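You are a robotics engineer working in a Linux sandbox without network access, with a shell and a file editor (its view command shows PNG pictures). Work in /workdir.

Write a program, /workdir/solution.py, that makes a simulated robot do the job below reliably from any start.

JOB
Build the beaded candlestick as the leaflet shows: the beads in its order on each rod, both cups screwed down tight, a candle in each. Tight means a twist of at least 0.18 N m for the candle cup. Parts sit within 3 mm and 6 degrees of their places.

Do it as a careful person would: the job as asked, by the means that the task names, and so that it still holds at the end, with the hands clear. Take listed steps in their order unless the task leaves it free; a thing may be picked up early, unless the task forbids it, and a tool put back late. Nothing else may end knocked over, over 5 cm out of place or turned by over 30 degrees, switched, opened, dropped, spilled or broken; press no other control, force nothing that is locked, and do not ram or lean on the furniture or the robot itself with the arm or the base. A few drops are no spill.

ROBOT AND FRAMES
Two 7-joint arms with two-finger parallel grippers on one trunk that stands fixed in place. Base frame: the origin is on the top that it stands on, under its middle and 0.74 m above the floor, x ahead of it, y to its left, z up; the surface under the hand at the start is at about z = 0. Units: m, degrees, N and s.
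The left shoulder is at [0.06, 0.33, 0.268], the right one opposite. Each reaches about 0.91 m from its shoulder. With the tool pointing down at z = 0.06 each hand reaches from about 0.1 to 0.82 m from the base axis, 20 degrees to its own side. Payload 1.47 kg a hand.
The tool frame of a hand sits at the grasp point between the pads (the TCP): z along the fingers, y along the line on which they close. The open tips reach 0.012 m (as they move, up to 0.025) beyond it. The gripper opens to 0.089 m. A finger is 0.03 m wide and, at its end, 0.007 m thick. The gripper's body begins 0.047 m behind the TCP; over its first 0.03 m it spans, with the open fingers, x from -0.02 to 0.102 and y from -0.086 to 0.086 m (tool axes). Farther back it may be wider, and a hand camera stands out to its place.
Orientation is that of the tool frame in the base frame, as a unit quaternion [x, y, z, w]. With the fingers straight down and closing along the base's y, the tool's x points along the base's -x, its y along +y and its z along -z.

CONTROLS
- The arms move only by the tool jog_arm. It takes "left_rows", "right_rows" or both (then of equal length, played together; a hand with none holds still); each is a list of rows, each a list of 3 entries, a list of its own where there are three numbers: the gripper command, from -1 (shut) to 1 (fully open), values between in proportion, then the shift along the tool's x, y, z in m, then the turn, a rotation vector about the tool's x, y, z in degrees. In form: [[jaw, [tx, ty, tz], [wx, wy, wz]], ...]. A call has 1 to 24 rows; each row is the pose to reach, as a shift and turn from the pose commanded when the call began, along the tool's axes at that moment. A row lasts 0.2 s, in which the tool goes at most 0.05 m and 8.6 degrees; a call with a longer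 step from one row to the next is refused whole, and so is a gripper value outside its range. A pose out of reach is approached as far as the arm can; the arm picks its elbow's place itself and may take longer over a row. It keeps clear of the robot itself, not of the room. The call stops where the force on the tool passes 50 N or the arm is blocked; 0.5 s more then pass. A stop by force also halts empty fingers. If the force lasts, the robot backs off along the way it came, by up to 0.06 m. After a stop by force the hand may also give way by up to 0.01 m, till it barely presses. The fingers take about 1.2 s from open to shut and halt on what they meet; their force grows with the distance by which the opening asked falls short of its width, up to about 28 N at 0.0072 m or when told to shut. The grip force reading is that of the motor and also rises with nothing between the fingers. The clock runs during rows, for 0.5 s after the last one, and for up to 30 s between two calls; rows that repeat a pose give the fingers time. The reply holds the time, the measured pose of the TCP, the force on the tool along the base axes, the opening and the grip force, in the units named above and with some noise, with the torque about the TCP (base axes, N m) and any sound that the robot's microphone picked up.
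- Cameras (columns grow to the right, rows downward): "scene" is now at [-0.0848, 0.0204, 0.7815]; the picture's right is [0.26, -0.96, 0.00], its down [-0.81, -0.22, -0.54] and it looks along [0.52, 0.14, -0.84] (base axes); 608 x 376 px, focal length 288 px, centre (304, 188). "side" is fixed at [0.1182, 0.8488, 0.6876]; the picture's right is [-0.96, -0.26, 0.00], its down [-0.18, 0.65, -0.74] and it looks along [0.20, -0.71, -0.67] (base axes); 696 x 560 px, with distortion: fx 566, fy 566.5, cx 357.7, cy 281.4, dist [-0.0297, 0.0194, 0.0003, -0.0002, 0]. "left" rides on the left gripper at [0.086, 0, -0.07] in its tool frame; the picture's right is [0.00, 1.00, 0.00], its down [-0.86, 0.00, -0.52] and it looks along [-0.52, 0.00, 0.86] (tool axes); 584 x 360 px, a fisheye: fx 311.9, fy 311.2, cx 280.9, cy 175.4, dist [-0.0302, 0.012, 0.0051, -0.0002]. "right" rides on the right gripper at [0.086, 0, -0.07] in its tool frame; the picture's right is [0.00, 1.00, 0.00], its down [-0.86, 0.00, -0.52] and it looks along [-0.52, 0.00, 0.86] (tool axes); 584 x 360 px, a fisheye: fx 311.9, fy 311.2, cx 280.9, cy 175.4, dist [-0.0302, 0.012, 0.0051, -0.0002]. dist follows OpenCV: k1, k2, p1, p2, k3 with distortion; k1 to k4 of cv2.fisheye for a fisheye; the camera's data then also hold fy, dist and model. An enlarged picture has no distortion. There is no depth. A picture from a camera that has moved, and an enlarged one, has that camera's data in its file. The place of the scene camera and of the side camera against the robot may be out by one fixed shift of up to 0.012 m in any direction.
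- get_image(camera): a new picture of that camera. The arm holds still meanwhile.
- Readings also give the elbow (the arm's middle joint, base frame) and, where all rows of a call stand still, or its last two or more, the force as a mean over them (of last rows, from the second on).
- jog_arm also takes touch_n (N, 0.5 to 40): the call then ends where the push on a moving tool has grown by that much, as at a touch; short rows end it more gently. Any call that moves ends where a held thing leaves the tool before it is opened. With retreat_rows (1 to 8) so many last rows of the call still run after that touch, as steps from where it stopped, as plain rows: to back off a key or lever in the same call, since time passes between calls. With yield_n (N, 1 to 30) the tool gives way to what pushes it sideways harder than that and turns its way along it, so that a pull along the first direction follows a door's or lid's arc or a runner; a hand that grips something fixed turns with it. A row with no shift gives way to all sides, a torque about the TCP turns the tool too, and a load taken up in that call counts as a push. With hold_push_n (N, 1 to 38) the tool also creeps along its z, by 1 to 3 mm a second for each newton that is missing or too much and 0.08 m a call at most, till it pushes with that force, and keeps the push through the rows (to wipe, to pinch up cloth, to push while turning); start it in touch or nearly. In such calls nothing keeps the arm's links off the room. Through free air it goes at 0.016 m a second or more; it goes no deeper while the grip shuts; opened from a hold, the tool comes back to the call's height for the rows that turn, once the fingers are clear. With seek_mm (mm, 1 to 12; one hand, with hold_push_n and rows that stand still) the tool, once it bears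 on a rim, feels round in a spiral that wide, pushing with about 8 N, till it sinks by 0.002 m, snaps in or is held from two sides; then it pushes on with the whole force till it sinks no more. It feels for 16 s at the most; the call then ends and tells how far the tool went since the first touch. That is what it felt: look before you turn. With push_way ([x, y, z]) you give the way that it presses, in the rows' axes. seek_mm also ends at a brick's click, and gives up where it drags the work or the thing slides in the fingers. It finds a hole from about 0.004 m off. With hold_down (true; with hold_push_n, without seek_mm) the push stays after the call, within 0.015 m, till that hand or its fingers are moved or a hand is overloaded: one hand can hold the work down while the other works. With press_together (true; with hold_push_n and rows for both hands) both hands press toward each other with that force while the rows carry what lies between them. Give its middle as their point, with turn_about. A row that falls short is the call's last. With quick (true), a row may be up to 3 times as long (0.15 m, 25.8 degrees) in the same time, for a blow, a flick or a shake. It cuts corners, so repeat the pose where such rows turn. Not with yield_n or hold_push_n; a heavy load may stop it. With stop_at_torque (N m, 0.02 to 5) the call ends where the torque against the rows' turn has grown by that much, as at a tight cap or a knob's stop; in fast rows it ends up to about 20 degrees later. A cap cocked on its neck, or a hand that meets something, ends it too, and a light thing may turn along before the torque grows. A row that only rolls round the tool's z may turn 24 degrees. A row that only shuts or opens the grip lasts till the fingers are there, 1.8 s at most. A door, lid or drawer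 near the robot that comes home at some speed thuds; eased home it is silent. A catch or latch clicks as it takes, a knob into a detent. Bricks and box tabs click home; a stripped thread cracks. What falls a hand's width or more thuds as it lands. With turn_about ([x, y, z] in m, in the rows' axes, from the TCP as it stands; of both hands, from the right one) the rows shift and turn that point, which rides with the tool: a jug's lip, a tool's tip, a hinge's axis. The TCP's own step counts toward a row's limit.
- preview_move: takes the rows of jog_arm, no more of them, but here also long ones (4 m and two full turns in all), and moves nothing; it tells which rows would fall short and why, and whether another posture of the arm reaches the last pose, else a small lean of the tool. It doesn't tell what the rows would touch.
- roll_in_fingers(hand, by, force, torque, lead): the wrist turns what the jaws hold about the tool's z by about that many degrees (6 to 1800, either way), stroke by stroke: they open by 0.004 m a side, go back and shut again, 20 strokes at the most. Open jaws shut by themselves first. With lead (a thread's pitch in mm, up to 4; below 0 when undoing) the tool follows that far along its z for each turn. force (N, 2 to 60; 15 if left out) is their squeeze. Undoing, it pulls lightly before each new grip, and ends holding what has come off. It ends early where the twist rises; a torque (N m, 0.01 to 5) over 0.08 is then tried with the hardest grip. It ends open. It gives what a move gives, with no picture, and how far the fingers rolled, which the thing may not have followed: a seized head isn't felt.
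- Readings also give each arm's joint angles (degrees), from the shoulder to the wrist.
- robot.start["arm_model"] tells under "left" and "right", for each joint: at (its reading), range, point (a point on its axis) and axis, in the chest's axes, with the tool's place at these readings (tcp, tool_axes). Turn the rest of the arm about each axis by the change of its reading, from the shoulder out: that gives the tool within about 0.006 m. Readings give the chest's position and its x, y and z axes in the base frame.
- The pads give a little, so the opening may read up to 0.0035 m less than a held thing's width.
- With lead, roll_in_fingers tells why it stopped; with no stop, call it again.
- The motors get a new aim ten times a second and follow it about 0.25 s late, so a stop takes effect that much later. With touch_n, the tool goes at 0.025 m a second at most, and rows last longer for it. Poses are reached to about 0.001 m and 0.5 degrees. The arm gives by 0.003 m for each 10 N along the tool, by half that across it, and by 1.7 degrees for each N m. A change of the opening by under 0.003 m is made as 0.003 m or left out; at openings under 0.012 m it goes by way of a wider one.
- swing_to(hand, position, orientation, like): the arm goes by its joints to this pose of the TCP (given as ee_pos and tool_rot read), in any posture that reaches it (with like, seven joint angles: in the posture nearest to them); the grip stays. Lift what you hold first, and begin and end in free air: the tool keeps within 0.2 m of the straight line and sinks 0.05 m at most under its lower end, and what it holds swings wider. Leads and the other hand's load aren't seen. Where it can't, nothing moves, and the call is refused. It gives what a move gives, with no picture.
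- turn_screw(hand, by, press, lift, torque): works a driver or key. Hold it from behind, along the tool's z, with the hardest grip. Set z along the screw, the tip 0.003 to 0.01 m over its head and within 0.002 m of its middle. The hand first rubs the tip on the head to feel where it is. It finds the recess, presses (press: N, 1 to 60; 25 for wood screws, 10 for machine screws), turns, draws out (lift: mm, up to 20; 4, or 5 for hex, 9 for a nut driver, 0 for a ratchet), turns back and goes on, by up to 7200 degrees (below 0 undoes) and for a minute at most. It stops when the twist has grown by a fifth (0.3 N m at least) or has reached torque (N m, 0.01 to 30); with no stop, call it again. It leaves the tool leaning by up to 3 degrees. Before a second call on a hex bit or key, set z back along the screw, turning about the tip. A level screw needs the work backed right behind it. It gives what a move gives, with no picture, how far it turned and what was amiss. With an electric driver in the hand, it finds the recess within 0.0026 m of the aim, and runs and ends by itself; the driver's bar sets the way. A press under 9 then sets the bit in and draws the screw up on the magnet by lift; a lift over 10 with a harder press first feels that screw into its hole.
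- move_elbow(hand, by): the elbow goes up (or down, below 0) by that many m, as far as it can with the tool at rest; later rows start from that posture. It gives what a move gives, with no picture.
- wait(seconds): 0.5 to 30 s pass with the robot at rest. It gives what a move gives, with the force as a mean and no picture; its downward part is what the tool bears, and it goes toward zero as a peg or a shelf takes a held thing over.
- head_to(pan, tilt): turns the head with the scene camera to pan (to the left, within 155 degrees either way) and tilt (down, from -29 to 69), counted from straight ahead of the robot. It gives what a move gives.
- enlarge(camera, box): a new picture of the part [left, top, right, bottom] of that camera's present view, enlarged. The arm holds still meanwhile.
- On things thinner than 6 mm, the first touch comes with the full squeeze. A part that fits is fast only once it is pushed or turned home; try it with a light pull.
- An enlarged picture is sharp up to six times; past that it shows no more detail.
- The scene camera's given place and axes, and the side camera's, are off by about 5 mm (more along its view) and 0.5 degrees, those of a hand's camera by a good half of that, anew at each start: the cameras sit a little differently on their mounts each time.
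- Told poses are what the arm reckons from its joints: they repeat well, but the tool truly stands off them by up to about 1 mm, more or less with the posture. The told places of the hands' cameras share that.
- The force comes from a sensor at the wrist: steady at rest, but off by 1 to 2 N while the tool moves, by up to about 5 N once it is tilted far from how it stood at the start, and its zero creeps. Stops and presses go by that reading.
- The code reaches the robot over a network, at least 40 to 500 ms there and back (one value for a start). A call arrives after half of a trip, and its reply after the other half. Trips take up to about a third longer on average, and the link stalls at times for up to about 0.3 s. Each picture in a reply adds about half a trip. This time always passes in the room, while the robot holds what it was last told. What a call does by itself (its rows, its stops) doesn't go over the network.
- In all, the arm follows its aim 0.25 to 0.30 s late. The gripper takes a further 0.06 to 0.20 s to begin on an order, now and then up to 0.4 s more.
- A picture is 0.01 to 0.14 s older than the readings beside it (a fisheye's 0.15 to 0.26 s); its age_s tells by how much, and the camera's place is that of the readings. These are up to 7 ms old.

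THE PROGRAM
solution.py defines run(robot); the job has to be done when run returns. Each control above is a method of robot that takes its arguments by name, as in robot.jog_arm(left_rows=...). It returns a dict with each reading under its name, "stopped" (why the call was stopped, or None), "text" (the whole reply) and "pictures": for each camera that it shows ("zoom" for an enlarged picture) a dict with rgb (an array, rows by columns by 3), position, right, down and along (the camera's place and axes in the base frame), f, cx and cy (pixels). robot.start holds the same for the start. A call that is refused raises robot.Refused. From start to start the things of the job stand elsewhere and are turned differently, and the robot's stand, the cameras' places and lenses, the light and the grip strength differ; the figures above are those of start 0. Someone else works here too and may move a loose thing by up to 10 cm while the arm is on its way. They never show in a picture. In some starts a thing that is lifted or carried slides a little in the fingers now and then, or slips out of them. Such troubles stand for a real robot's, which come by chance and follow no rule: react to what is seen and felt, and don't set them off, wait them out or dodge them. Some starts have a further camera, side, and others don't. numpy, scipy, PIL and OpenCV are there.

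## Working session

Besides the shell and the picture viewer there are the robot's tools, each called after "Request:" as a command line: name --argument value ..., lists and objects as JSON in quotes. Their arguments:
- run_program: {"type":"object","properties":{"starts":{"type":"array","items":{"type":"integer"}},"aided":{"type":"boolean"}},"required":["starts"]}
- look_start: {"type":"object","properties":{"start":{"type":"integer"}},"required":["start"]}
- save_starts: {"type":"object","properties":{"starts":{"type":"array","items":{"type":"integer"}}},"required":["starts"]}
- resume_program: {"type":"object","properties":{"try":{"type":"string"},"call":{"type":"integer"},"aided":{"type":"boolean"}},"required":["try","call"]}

Start 0 reads:
t: 0.0
left_ee_pos: [0.374, 0.1143, 0.3382]
left_tool_rot: [0.0, 1.0, 0.001, -0.001]
left_contact_force: [0.0, 0.0, 0.0]
left_wrist_torque: [0.0, 0.0, 0.0]
left_gripper_width: 0.0889
left_finger_force: 0.1
left_joint angles: [46.6, -19.1, -10.0, 117.8, -3.3, 81.3, -142.4]
left_elbow: [0.0339, 0.3709, 0.562]
right_ee_pos: [0.3845, -0.2568, 0.3036]
right_tool_rot: [0.0, 1.0, 0.001, 0.0]
right_contact_force: [0.0, 0.0, 0.0]
right_wrist_torque: [0.0, 0.0, 0.0]
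right_gripper_width: 0.0889
right_finger_force: 0.0
right_joint angles: [34.4, -30.3, -17.1, 131.3, -8.6, 78.0, -158.7]
right_elbow: [-0.017, -0.4022, 0.5458]
chest position: [0.0001, 0.0001, 0.2681]
chest axes: [[1.0, 0.0004, 0.0], [-0.0004, 1.0, 0.0], [0.0, 0.0, 1.0]]
head pan, tilt: [15.2, 57.5]
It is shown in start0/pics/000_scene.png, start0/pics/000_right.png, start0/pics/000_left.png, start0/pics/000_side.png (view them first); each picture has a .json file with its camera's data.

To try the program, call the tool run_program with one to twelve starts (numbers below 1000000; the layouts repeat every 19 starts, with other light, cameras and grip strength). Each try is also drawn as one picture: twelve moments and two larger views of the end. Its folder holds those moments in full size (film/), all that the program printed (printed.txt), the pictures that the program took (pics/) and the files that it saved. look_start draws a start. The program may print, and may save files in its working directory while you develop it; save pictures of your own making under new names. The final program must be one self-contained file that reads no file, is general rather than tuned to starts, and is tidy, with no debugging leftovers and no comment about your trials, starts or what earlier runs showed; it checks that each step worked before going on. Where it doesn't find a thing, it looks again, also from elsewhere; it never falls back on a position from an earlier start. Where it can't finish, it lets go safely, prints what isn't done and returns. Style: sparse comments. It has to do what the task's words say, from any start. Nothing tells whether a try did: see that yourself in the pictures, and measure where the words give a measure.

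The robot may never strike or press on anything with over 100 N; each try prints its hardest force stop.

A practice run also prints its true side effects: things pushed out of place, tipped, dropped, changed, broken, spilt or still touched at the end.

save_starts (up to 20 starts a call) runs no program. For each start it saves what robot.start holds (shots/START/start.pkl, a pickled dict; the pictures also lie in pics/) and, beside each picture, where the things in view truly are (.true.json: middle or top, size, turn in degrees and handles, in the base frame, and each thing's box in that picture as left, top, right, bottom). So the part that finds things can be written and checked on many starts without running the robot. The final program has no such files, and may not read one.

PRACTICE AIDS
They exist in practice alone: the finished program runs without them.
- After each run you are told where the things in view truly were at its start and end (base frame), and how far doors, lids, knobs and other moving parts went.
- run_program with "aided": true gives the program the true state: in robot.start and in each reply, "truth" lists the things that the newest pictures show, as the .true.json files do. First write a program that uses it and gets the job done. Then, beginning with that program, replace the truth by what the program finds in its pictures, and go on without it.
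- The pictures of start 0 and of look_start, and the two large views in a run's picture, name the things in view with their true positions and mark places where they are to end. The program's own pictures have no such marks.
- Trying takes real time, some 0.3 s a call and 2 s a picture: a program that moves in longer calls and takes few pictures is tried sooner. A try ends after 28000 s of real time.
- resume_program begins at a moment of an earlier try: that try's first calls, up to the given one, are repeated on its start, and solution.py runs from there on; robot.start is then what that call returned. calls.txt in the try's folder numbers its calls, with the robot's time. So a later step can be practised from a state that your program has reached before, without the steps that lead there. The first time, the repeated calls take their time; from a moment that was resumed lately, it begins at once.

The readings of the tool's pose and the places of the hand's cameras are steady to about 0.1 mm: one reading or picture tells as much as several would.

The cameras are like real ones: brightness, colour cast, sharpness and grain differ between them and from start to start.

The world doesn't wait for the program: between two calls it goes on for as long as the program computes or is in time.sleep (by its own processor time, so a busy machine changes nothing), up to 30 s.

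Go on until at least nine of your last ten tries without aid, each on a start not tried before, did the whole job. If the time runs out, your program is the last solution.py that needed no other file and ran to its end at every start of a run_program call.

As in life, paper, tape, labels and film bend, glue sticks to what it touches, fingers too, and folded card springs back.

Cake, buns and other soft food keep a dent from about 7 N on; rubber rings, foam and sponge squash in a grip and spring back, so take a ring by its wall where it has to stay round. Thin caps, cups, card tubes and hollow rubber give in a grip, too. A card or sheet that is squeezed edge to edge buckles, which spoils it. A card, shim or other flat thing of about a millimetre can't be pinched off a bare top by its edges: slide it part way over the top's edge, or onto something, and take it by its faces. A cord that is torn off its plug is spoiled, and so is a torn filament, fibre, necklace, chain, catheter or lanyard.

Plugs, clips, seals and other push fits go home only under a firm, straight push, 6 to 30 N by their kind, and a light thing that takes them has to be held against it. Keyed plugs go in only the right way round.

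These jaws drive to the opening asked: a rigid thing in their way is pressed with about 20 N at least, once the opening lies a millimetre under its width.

```bash
cd /workdir; ls -laR . | head -50; for f in start0/pics/*.json; do echo $f; cat $f; echo; done; nproc; python3 -V; pip list 2>/dev/null | head -50
```

```text
.:
total 16
drwxr-xr-x  4 agent agent 4096 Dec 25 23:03 .
drwxr-xr-x 22 root  root  4096 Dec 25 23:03 ..
drwxr-xr-x  2 agent agent 4096 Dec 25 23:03 pics
drwxr-xr-x  3 agent agent 4096 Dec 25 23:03 start0

./pics:
total 8
drwxr-xr-x 2 agent agent 4096 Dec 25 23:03 .
drwxr-xr-x 4 agent agent 4096 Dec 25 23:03 ..

./start0:
total 12
drwxr-xr-x 3 agent agent 4096 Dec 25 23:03 .
drwxr-xr-x 4 agent agent 4096 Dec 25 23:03 ..
drwxr-xr-x 2 agent agent 4096 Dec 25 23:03 pics

./start0/pics:
total 1452
drwxr-xr-x 2 agent agent   4096 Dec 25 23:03 .
drwxr-xr-x 3 agent agent   4096 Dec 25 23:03 ..
-rw-r--r-- 1 agent agent    271 Jan  1  1970 000_left.json
-rw-r--r-- 1 agent agent 347820 Jan  1  1970 000_left.png
-rw-r--r-- 1 agent agent    273 Jan  1  1970 000_right.json
-rw-r--r-- 1 agent agent 267337 Jan  1  1970 000_right.png
-rw-r--r-- 1 agent agent    198 Jan  1  1970 000_scene.json
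-rw-r--r-- 1 agent agent 332128 Jan  1  1970 000_scene.png
-rw-r--r-- 1 agent agent    277 Jan  1  1970 000_side.json
-rw-r--r-- 1 agent agent 506546 Jan  1  1970 000_side.png
start0/pics/000_left.json
{"position": [0.2874, 0.115, 0.4083], "right": [-0.0007, 1.0, 0.0036], "down": [0.8564, -0.0012, 0.5163], "along": [0.5163, 0.0035, -0.8564], "f": 311.9, "cx": 280.9, "cy": 175.4, "fy": 311.2, "dist": [-0.0302, 0.012, 0.0051, -0.0002], "model": "fisheye", "age_s": 0.207}
start0/pics/000_right.json
{"position": [0.2983, -0.2566, 0.3743], "right": [-0.0017, 1.0, 0.0039], "down": [0.8554, -0.0006, 0.5179], "along": [0.5179, 0.0042, -0.8554], "f": 311.9, "cx": 280.9, "cy": 175.4, "fy": 311.2, "dist": [-0.0302, 0.012, 0.0051, -0.0002], "model": "fisheye", "age_s": 0.236}
start0/pics/000_scene.json
{"position": [-0.0848, 0.0204, 0.7815], "right": [0.2629, -0.9648, 0.0], "down": [-0.8133, -0.2216, -0.538], "along": [0.5191, 0.1415, -0.8429], "f": 287.9, "cx": 304.0, "cy": 188.0, "age_s": 0.081}
start0/pics/000_side.json
{"position": [0.1182, 0.8488, 0.6876], "right": [-0.9644, -0.2644, 0.0], "down": [-0.1776, 0.648, -0.7407], "along": [0.1958, -0.7143, -0.6719], "f": 566.0, "cx": 357.7, "cy": 281.4, "fy": 566.5, "dist": [-0.0297, 0.0194, 0.0003, -0.0002, 0], "model": "radial", "age_s": 0.107}
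2
Python 3.13.15
```

View /workdir/start0/pics/000_scene.png

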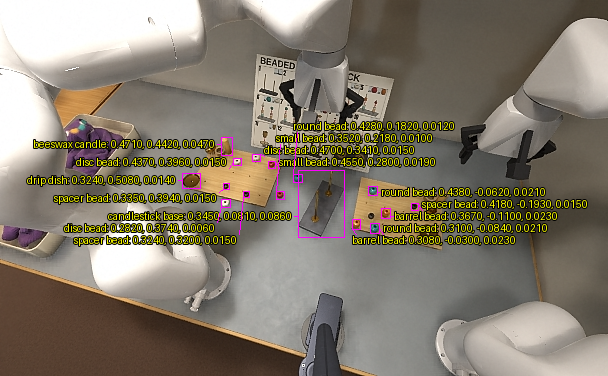

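View /workdir/start0/pics/000_right.png

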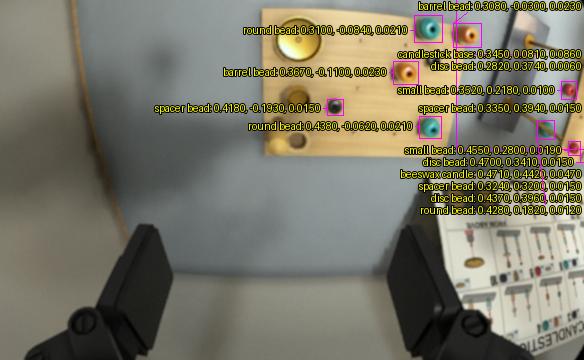

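View /workdir/start0/pics/000_left.png

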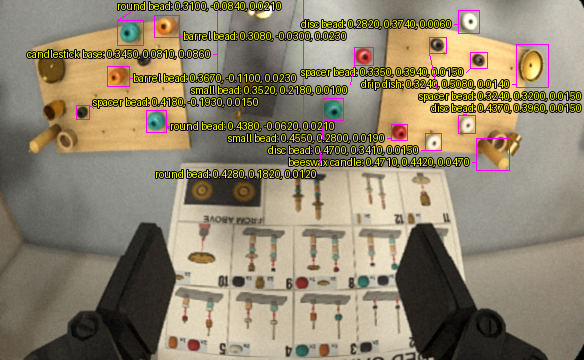

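View /workdir/start0/pics/000_side.png

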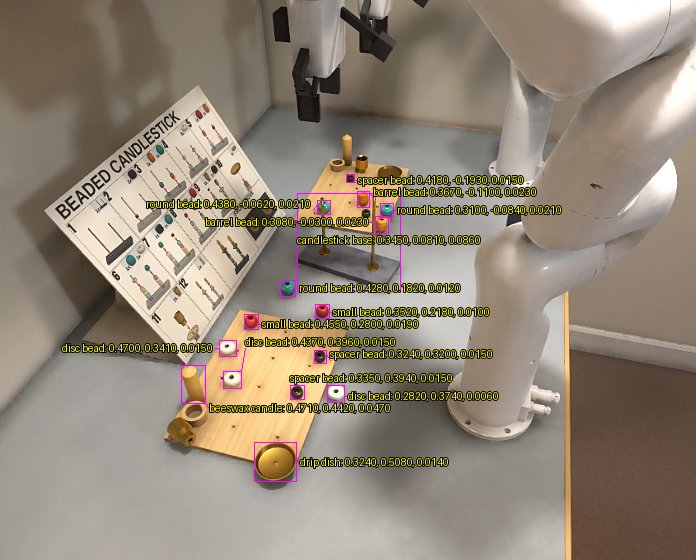

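Request:
save_starts --starts '[0,1,2,3,4,5,6,7,8,9,10,11,12,13,14,15,16,17,18]'

```text
shots/0: start.pkl, pics/000_scene.true.json, pics/000_right.true.json, pics/000_left.true.json, pics/000_side.true.json
shots/1: start.pkl, pics/000_scene.true.json, pics/000_right.true.json, pics/000_left.true.json, pics/000_side.true.json
shots/2: start.pkl, pics/000_scene.true.json, pics/000_right.true.json, pics/000_left.true.json, pics/000_side.true.json
shots/3: start.pkl, pics/000_scene.true.json, pics/000_right.true.json, pics/000_left.true.json, pics/000_side.true.json
shots/4: start.pkl, pics/000_scene.true.json, pics/000_right.true.json, pics/000_left.true.json, pics/000_side.true.json
shots/5: start.pkl, pics/000_scene.true.json, pics/000_right.true.json, pics/000_left.true.json, pics/000_side.true.json
shots/6: start.pkl, pics/000_scene.true.json, pics/000_right.true.json, pics/000_left.true.json, pics/000_side.true.json
shots/7: start.pkl, pics/000_scene.true.json, pics/000_right.true.json, pics/000_left.true.json, pics/000_side.true.json
shots/8: start.pkl, pics/000_scene.true.json, pics/000_right.true.json, pics/000_left.true.json, pics/000_side.true.json
shots/9: start.pkl, pics/000_scene.true.json, pics/000_right.true.json, pics/000_left.true.json, pics/000_side.true.json
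shots/10: start.pkl, pics/000_scene.true.json, pics/000_right.true.json, pics/000_left.true.json, pics/000_side.true.json
shots/11: start.pkl, pics/000_scene.true.json, pics/000_right.true.json, pics/000_left.true.json, pics/000_side.true.json
shots/12: start.pkl, pics/000_scene.true.json, pics/000_right.true.json, pics/000_left.true.json, pics/000_side.true.json
shots/13: start.pkl, pics/000_scene.true.json, pics/000_right.true.json, pics/000_left.true.json, pics/000_side.true.json
shots/14: start.pkl, pics/000_scene.true.json, pics/000_right.true.json, pics/000_left.true.json, pics/000_side.true.json
shots/15: start.pkl, pics/000_scene.true.json, pics/000_right.true.json, pics/000_left.true.json, pics/000_side.true.json
shots/16: start.pkl, pics/000_scene.true.json, pics/000_right.true.json, pics/000_left.true.json, pics/000_side.true.json
shots/17: start.pkl, pics/000_scene.true.json, pics/000_right.true.json, pics/000_left.true.json, pics/000_side.true.json
shots/18: start.pkl, pics/000_scene.true.json, pics/000_right.true.json, pics/000_left.true.json, pics/000_side.true.json
```

```bash
cd /workdir; ls shots/0 shots/0/pics; cat shots/0/pics/000_side.true.json; echo; cat shots/0/pics/000_left.true.json; python3 -c "
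import pickle
d=pickle.load(open('shots/0/start.pkl','rb'))
for k,v in d.items():
    if k=='pictures':
        for c,p in v.items(): print(c,{a:(b if a!='rgb' else b.shape) for a,b in p.items()})
    else: print(k,v)
"; python3 -c "import cv2,scipy,numpy;print(cv2.__version__,scipy.__version__,numpy.__version__)"; free -g; python3 -c "import matplotlib" ; python3 -c "import torch"; python3 -c "import sklearn"; which gcc g++
```

```text
shots/0:
pics
start.pkl

shots/0/pics:
000_left.json
000_left.png
000_left.true.json
000_right.json
000_right.png
000_right.true.json
000_scene.json
000_scene.png
000_scene.true.json
000_side.json
000_side.png
000_side.true.json
{"time_s": 0.0, "things": [{"name": "candlestick base", "centre": [0.345, 0.081, 0.086], "size": [0.18, 0.075, 0.172], "yaw": -11.0, "tilt": 0, "foot_top_z": [0.0, 0.172], "box": [297, 193, 400, 291]}, {"name": "spacer bead", "centre": [0.335, 0.394, 0.015], "size": [0.019, 0.018, 0.012], "yaw": -90.0, "tilt": 0, "foot_top_z": [0.009, 0.021], "box": [290, 385, 304, 399]}, {"name": "round bead", "centre": [0.31, -0.084, 0.021], "size": [0.028, 0.027, 0.024], "yaw": 176.0, "tilt": 0, "foot_top_z": [0.009, 0.033], "box": [380, 203, 393, 217]}, {"name": "disc bead", "centre": [0.282, 0.374, 0.006], "size": [0.026, 0.025, 0.012], "yaw": -123.0, "tilt": 0, "foot_top_z": [0.0, 0.012], "box": [327, 385, 344, 402]}, {"name": "barrel bead", "centre": [0.308, -0.03, 0.023], "size": [0.024, 0.023, 0.028], "yaw": -108.0, "tilt": 0, "foot_top_z": [0.009, 0.037], "box": [375, 216, 388, 233]}, {"name": "disc bead", "centre": [0.47, 0.341, 0.015], "size": [0.026, 0.025, 0.012], "yaw": 117.0, "tilt": 0, "foot_top_z": [0.009, 0.021], "box": [219, 340, 236, 356]}, {"name": "round bead", "centre": [0.438, -0.062, 0.021], "size": [0.028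, 0.027, 0.024], "yaw": 83.0, "tilt": 0, "foot_top_z": [0.009, 0.033], "box": [317, 200, 330, 214]}, {"name": "small bead", "centre": [0.455, 0.28, 0.019], "size": [0.023, 0.022, 0.019], "yaw": -90.0, "tilt": 0, "foot_top_z": [0.009, 0.028], "box": [244, 314, 258, 329]}, {"name": "spacer bead", "centre": [0.418, -0.193, 0.015], "size": [0.019, 0.018, 0.012], "yaw": -84.0, "tilt": 0, "foot_top_z": [0.009, 0.021], "box": [346, 174, 354, 182]}, {"name": "drip dish", "centre": [0.324, 0.508, 0.014], "size": [0.055, 0.055, 0.01], "yaw": -54.0, "tilt": 0, "foot_top_z": [0.009, 0.019], "box": [254, 442, 296, 481]}, {"name": "beeswax candle", "centre": [0.471, 0.442, 0.047], "size": [0.021, 0.021, 0.075], "yaw": -79.0, "tilt": 0, "foot_top_z": [0.009, 0.084], "box": [181, 365, 205, 403]}, {"name": "spacer bead", "centre": [0.324, 0.32, 0.015], "size": [0.019, 0.018, 0.012], "yaw": 2.0, "tilt": 0, "foot_top_z": [0.009, 0.021], "box": [314, 350, 326, 363]}, {"name": "barrel bead", "centre": [0.367, -0.11, 0.023], "size": [0.024, 0.023, 0.028], "yaw": 93.0, "tilt": 0, "foot_top_z": [0.009, 0.037], "box": [357, 191, 369, 207]}, {"name": "disc bead", "centre": [0.437, 0.396, 0.015], "size": [0.026, 0.025, 0.012], "yaw": 20.0, "tilt": 0, "foot_top_z": [0.009, 0.021], "box": [223, 371, 241, 388]}, {"name": "small bead", "centre": [0.352, 0.218, 0.01], "size": [0.023, 0.022, 0.019], "yaw": 21.0, "tilt": 0, "foot_top_z": [0.0, 0.019], "box": [315, 304, 329, 318]}, {"name": "round bead", "centre": [0.428, 0.182, 0.012], "size": [0.028, 0.027, 0.024], "yaw": 80.0, "tilt": 0, "foot_top_z": [0.0, 0.024], "box": [280, 280, 295, 296]}]}
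{"time_s": 0.0, "things": [{"name": "candlestick base", "centre": [0.345, 0.081, 0.086], "size": [0.18, 0.075, 0.172], "yaw": -11.0, "tilt": 0, "foot_top_z": [0.0, 0.172], "box": [217, -25, 303, 121]}, {"name": "spacer bead", "centre": [0.335, 0.394, 0.015], "size": [0.019, 0.018, 0.012], "yaw": -90.0, "tilt": 0, "foot_top_z": [0.009, 0.021], "box": [470, 52, 487, 68]}, {"name": "round bead", "centre": [0.31, -0.084, 0.021], "size": [0.028, 0.027, 0.024], "yaw": 176.0, "tilt": 0, "foot_top_z": [0.009, 0.033], "box": [117, 20, 143, 45]}, {"name": "disc bead", "centre": [0.282, 0.374, 0.006], "size": [0.026, 0.025, 0.012], "yaw": -123.0, "tilt": 0, "foot_top_z": [0.0, 0.012], "box": [458, 10, 479, 33]}, {"name": "barrel bead", "centre": [0.308, -0.03, 0.023], "size": [0.024, 0.023, 0.028], "yaw": -108.0, "tilt": 0, "foot_top_z": [0.009, 0.037], "box": [154, 15, 179, 37]}, {"name": "disc bead", "centre": [0.47, 0.341, 0.015], "size": [0.026, 0.025, 0.012], "yaw": 117.0, "tilt": 0, "foot_top_z": [0.009, 0.021], "box": [425, 133, 441, 150]}, {"name": "round bead", "centre": [0.438, -0.062, 0.021], "size": [0.028, 0.027, 0.024], "yaw": 83.0, "tilt": 0, "foot_top_z": [0.009, 0.033], "box": [146, 110, 166, 132]}, {"name": "small bead", "centre": [0.455, 0.28, 0.019], "size": [0.023, 0.022, 0.019], "yaw": -90.0, "tilt": 0, "foot_top_z": [0.009, 0.028], "box": [391, 124, 407, 140]}, {"name": "spacer bead", "centre": [0.418, -0.193, 0.015], "size": [0.019, 0.018, 0.012], "yaw": -84.0, "tilt": 0, "foot_top_z": [0.009, 0.021], "box": [76, 105, 89, 119]}, {"name": "drip dish", "centre": [0.324, 0.508, 0.014], "size": [0.055, 0.055, 0.01], "yaw": -54.0, "tilt": 0, "foot_top_z": [0.009, 0.019], "box": [516, 44, 548, 87]}, {"name": "beeswax candle", "centre": [0.471, 0.442, 0.047], "size":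 [0.021, 0.021, 0.075], "yaw": -79.0, "tilt": 0, "foot_top_z": [0.009, 0.084], "box": [476, 138, 509, 170]}, {"name": "spacer bead", "centre": [0.324, 0.32, 0.015], "size": [0.019, 0.018, 0.012], "yaw": 2.0, "tilt": 0, "foot_top_z": [0.009, 0.021], "box": [429, 37, 446, 53]}, {"name": "barrel bead", "centre": [0.367, -0.11, 0.023], "size": [0.024, 0.023, 0.028], "yaw": 93.0, "tilt": 0, "foot_top_z": [0.009, 0.037], "box": [107, 66, 129, 86]}, {"name": "disc bead", "centre": [0.437, 0.396, 0.015], "size": [0.026, 0.025, 0.012], "yaw": 20.0, "tilt": 0, "foot_top_z": [0.009, 0.021], "box": [458, 115, 475, 133]}, {"name": "small bead", "centre": [0.352, 0.218, 0.01], "size": [0.023, 0.022, 0.019], "yaw": 21.0, "tilt": 0, "foot_top_z": [0.0, 0.019], "box": [354, 47, 373, 65]}, {"name": "round bead", "centre": [0.428, 0.182, 0.012], "size": [0.028, 0.027, 0.024], "yaw": 80.0, "tilt": 0, "foot_top_z": [0.0, 0.024], "box": [323, 98, 343, 120]}]}stopped None
text t: 0.0
left_ee_pos: [0.374, 0.1143, 0.3382]
left_tool_rot: [0.0, 1.0, 0.001, -0.001]
left_contact_force: [0.0, 0.0, 0.0]
left_wrist_torque: [0.0, 0.0, 0.0]
left_gripper_width: 0.0889
left_finger_force: 0.1
left_joint angles: [46.6, -19.1, -10.0, 117.8, -3.3, 81.3, -142.4]
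left_elbow: [0.0339, 0.3709, 0.562]
right_ee_pos: [0.3845, -0.2568, 0.3036]
right_tool_rot: [0.0, 1.0, 0.001, 0.0]
right_contact_force: [0.0, 0.0, 0.0]
right_wrist_torque: [0.0, 0.0, 0.0]
right_gripper_width: 0.0889
right_finger_force: 0.0
right_joint angles: [34.4, -30.3, -17.1, 131.3, -8.6, 78.0, -158.7]
right_elbow: [-0.017, -0.4022, 0.5458]
chest position: [0.0001, 0.0001, 0.2681]
chest axes: [[1.0, 0.0004, 0.0], [-0.0004, 1.0, 0.0], [0.0, 0.0, 1.0]]
head pan, tilt: [15.2, 57.5]
t 0.0
left_ee_pos [0.374, 0.1143, 0.3382]
left_tool_rot [0.0, 1.0, 0.001, -0.001]
left_contact_force [0.0, 0.0, 0.0]
left_wrist_torque [0.0, 0.0, 0.0]
left_gripper_width 0.0889
left_finger_force 0.1
left_joint angles [46.6, -19.1, -10.0, 117.8, -3.3, 81.3, -142.4]
left_elbow [0.0339, 0.3709, 0.562]
right_ee_pos [0.3845, -0.2568, 0.3036]
right_tool_rot [0.0, 1.0, 0.001, 0.0]
right_contact_force [0.0, 0.0, 0.0]
right_wrist_torque [0.0, 0.0, 0.0]
right_gripper_width 0.0889
right_finger_force 0.0
right_joint angles [34.4, -30.3, -17.1, 131.3, -8.6, 78.0, -158.7]
right_elbow [-0.017, -0.4022, 0.5458]
chest position [0.0001, 0.0001, 0.2681]
chest axes [[1.0, 0.0004, 0.0], [-0.0004, 1.0, 0.0], [0.0, 0.0, 1.0]]
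head pan, tilt [15.2, 57.5]
scene {'position': array([-0.0848,  0.0204,  0.7815]), 'right': array([ 0.2629, -0.9648,  0.    ]), 'down': array([-0.8133, -0.2216, -0.538 ]), 'along': array([ 0.5191,  0.1415, -0.8429]), 'f': 287.9, 'cx': 304.0, 'cy': 188.0, 'age_s': 0.081, 'rgb': (376, 608, 3)}
right {'position': array([ 0.2983, -0.2566,  0.3743]), 'right': array([-0.0017,  1.    ,  0.0039]), 'down': array([ 8.554e-01, -6.000e-04,  5.179e-01]), 'along': array([ 0.5179,  0.0042, -0.8554]), 'f': 311.9, 'cx': 280.9, 'cy': 175.4, 'fy': 311.2, 'dist': array([-0.0302,  0.012 ,  0.0051, -0.0002]), 'model': 'fisheye', 'age_s': 0.236, 'rgb': (360, 584, 3)}
left {'position': array([0.2874, 0.115 , 0.4083]), 'right': array([-7.0e-04,  1.0e+00,  3.6e-03]), 'down': array([ 0.8564, -0.0012,  0.5163]), 'along': array([ 0.5163,  0.0035, -0.8564]), 'f': 311.9, 'cx': 280.9, 'cy': 175.4, 'fy': 311.2, 'dist': array([-0.0302,  0.012 ,  0.0051, -0.0002]), 'model': 'fisheye', 'age_s': 0.207, 'rgb': (360, 584, 3)}
side {'position': array([0.1182, 0.8488, 0.6876]), 'right': array([-0.9644, -0.2644,  0.    ]), 'down': array([-0.1776,  0.648 , -0.7407]), 'along': array([ 0.1958, -0.7143, -0.6719]), 'f': 566.0, 'cx': 357.7, 'cy': 281.4, 'fy': 566.5, 'dist': array([-0.0297,  0.0194,  0.0003, -0.0002,  0.    ]), 'model': 'radial', 'age_s': 0.107, 'rgb': (560, 696, 3)}
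arm_model {'left': {'at': [46.64, -19.11, -10.04, 117.75, -3.34, 81.28, -142.37], 'range': [[-175.0, 175.0], [-116.0, 118.0], [-175.0, 175.0], [-3.0, 181.0], [-175.0, 175.0], [-95.0, 178.0], [-175.0, 175.0]], 'point': [[0.06, 0.33, 0.0], [0.06, 0.33, 0.0], [-0.0058, 0.3997, 0.2769], [0.0343, 0.3705, 0.2938], [0.3144, 0.16, 0.3172], [0.3144, 0.16, 0.3172], [0.3744, 0.1138, 0.22]], 'axis': [[0.0, 0.0, -1.0], [0.7271, 0.6865, 0.0], [0.2247, -0.238, -0.9449], [0.6029, 0.7958, -0.0571], [-0.7821, 0.6036, 0.1548], [0.611, 0.7916, 0.0004], [0.0023, -0.0023, 1.0]], 'slides': [False, False, False, False, False, False, False], 'tcp': [0.374, 0.1141, 0.0702], 'tool_axes': [[-1.0, 0.0006, 0.0023], [0.0006, 1.0, 0.0023], [-0.0023, 0.0023, -1.0]]}, 'right': {'at': [34.4, -30.31, -17.12, 131.26, -8.63, 78.02, -158.72], 'range': [[-175.0, 175.0], [-116.0, 118.0], [-175.0, 175.0], [-3.0, 181.0], [-175.0, 175.0], [-95.0, 178.0], [-175.0, 175.0]], 'point': [[0.06, -0.33, 0.0], [0.06, -0.33, 0.0], [-0.062, -0.4135, 0.253], [-0.0175, -0.4018, 0.2783], [0.3137, -0.2852, 0.2824], [0.3137, -0.2852, 0.2824], [0.3845, -0.2574, 0.1855]], 'axis': [[0.0, 0.0, 1.0], [-0.5649, 0.8251, 0.0], [-0.4164, -0.2851, 0.8633], [-0.3301, 0.9322, 0.1486], [0.9114, 0.3557, -0.2068], [-0.3632, 0.9317, 0.0018], [0.0001, 0.002, -1.0]], 'slides': [False, False, False, False, False, False, False], 'tcp': [0.3845, -0.2571, 0.0357], 'tool_axes': [[-1.0, -0.0004, -0.0001], [-0.0004, 1.0, 0.002], [0.0001, 0.002, -1.0]]}}
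4.12.0 1.16.1 2.3.5
               total        used        free      shared  buff/cache   available
Mem:               3           0           3           0           0           3
Swap:              0           0           0Traceback (most recent call last):
  File "<string>", line 1, in <module>
    import matplotlib
ModuleNotFoundError: No module named 'matplotlib'
Traceback (most recent call last):
  File "<string>", line 1, in <module>
    import torch
ModuleNotFoundError: No module named 'torch'
Traceback (most recent call last):
  File "<string>", line 1, in <module>
    import sklearn
ModuleNotFoundError: No module named 'sklearn'
which: no gcc in (/usr/local/sbin:/usr/local/bin:/usr/sbin:/usr/bin:/sbin:/bin)
which: no g++ in (/usr/local/sbin:/usr/local/bin:/usr/sbin:/usr/bin:/sbin:/bin)
```

```bash
cd /workdir; mkdir -p dev view; cat > dev/sheet.py <<'E'
import pickle,cv2,numpy as np,json,glob
ims=[]
for s in range(19):
    d=pickle.load(open(f'shots/{s}/start.pkl','rb'))
    P=d['pictures']
    print(s,list(P),d['left_ee_pos'],d['right_ee_pos'],d['head pan, tilt'] if 'head pan, tilt' in d else '',[ (P[c]['rgb'].shape,P[c]['f']) for c in P])
    ims.append(P)
for k in range(0,19,4):
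    rows=[]
    for P in ims[k:k+4]:
        r=[cv2.resize(P[c]['rgb'],(584,360)) for c in ('scene','left','right')]
        rows.append(np.hstack(r))
    cv2.imwrite(f'view/s{k}.png',np.vstack(rows)[...,::-1])
E
python3 dev/sheet.py
```

```text
0 ['scene', 'right', 'left', 'side'] [0.374, 0.1143, 0.3382] [0.3845, -0.2568, 0.3036] [15.2, 57.5] [((376, 608, 3), 287.9), ((360, 584, 3), 311.9), ((360, 584, 3), 311.9), ((560, 696, 3), 566.0)]
1 ['scene', 'right', 'left', 'side'] [0.4327, 0.1643, 0.2815] [0.3614, -0.1506, 0.3225] [16.3, 61.4] [((376, 608, 3), 254.9), ((360, 584, 3), 311.9), ((360, 584, 3), 311.9), ((560, 696, 3), 732.9)]
2 ['scene', 'right', 'left', 'side'] [0.3739, 0.1169, 0.3348] [0.4084, -0.2171, 0.3264] [20.9, 64.3] [((376, 608, 3), 271.3), ((360, 584, 3), 311.9), ((360, 584, 3), 311.9), ((560, 696, 3), 584.8)]
3 ['scene', 'right', 'left', 'side'] [0.445, 0.1277, 0.276] [0.3756, -0.2708, 0.3221] [16.4, 60.8] [((376, 608, 3), 282.8), ((360, 584, 3), 311.9), ((360, 584, 3), 311.9), ((560, 696, 3), 674.8)]
4 ['scene', 'right', 'left', 'side'] [0.4971, 0.0209, 0.3084] [0.3147, -0.2327, 0.2492] [12.5, 63.5] [((376, 608, 3), 263.6), ((360, 584, 3), 311.9), ((360, 584, 3), 311.9), ((560, 696, 3), 595.2)]
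5 ['scene', 'right', 'left', 'side'] [0.4983, 0.0754, 0.2691] [0.4089, -0.3059, 0.2919] [28.8, 66.8] [((376, 608, 3), 269.0), ((360, 584, 3), 311.9), ((360, 584, 3), 311.9), ((560, 696, 3), 732.7)]
6 ['scene', 'right', 'left', 'side'] [0.4442, 0.1296, 0.2467] [0.3553, -0.1645, 0.3272] [21.9, 63.6] [((376, 608, 3), 279.4), ((360, 584, 3), 311.9), ((360, 584, 3), 311.9), ((560, 696, 3), 738.1)]
7 ['scene', 'right', 'left', 'side'] [0.3654, 0.1412, 0.3336] [0.4285, -0.1753, 0.2881] [22.9, 65.4] [((376, 608, 3), 277.3), ((360, 584, 3), 311.9), ((360, 584, 3), 311.9), ((560, 696, 3), 581.9)]
8 ['scene', 'right', 'left', 'side'] [0.4079, 0.2187, 0.3277] [0.4334, -0.1619, 0.2602] [19.8, 58.0] [((376, 608, 3), 287.5), ((360, 584, 3), 311.9), ((360, 584, 3), 311.9), ((560, 696, 3), 565.7)]
9 ['scene', 'right', 'left', 'side'] [0.4622, 0.0264, 0.29] [0.378, -0.2668, 0.3484] [13.3, 63.5] [((376, 608, 3), 224.2), ((360, 584, 3), 311.9), ((360, 584, 3), 311.9), ((560, 696, 3), 693.3)]
10 ['scene', 'right', 'left', 'side'] [0.3764, 0.1099, 0.3095] [0.3993, -0.234, 0.305] [19.4, 61.2] [((376, 608, 3), 233.6), ((360, 584, 3), 311.9), ((360, 584, 3), 311.9), ((560, 696, 3), 738.1)]
11 ['scene', 'right', 'left', 'side'] [0.3869, 0.0582, 0.3116] [0.4123, -0.21, 0.3154] [7.6, 58.7] [((376, 608, 3), 237.3), ((360, 584, 3), 311.9), ((360, 584, 3), 311.9), ((560, 696, 3), 711.4)]
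12 ['scene', 'right', 'left', 'side'] [0.3784, 0.0997, 0.3018] [0.3971, -0.2377, 0.3264] [15.5, 58.8] [((376, 608, 3), 302.3), ((360, 584, 3), 311.9), ((360, 584, 3), 311.9), ((560, 696, 3), 738.1)]
13 ['scene', 'right', 'left', 'side'] [0.4166, 0.2017, 0.2941] [0.4341, -0.159, 0.2986] [21.4, 63.2] [((376, 608, 3), 261.1), ((360, 584, 3), 311.9), ((360, 584, 3), 311.9), ((560, 696, 3), 738.1)]
14 ['scene', 'right', 'left', 'side'] [0.3811, 0.0899, 0.2988] [0.4193, -0.1957, 0.2996] [15.8, 59.6] [((376, 608, 3), 252.1), ((360, 584, 3), 311.9), ((360, 584, 3), 311.9), ((560, 696, 3), 592.4)]
15 ['scene', 'right', 'left', 'side'] [0.4553, 0.2209, 0.2627] [0.3709, -0.1259, 0.3224] [13.6, 63.7] [((376, 608, 3), 304.8), ((360, 584, 3), 311.9), ((360, 584, 3), 311.9), ((560, 696, 3), 554.3)]
16 ['scene', 'right', 'left', 'side'] [0.3949, 0.242, 0.3372] [0.383, -0.0816, 0.3095] [29.7, 62.8] [((376, 608, 3), 227.9), ((360, 584, 3), 311.9), ((360, 584, 3), 311.9), ((560, 696, 3), 672.1)]
17 ['scene', 'right', 'left', 'side'] [0.4416, 0.1383, 0.2602] [0.3647, -0.1428, 0.3506] [17.8, 59.8] [((376, 608, 3), 263.5), ((360, 584, 3), 311.9), ((360, 584, 3), 311.9), ((560, 696, 3), 738.1)]
18 ['scene', 'right', 'left', 'side'] [0.46, 0.0522, 0.2608] [0.4821, -0.4215, 0.2996] [13.4, 62.3] [((376, 608, 3), 235.5), ((360, 584, 3), 311.9), ((360, 584, 3), 311.9), ((560, 696, 3), 576.0)]
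```

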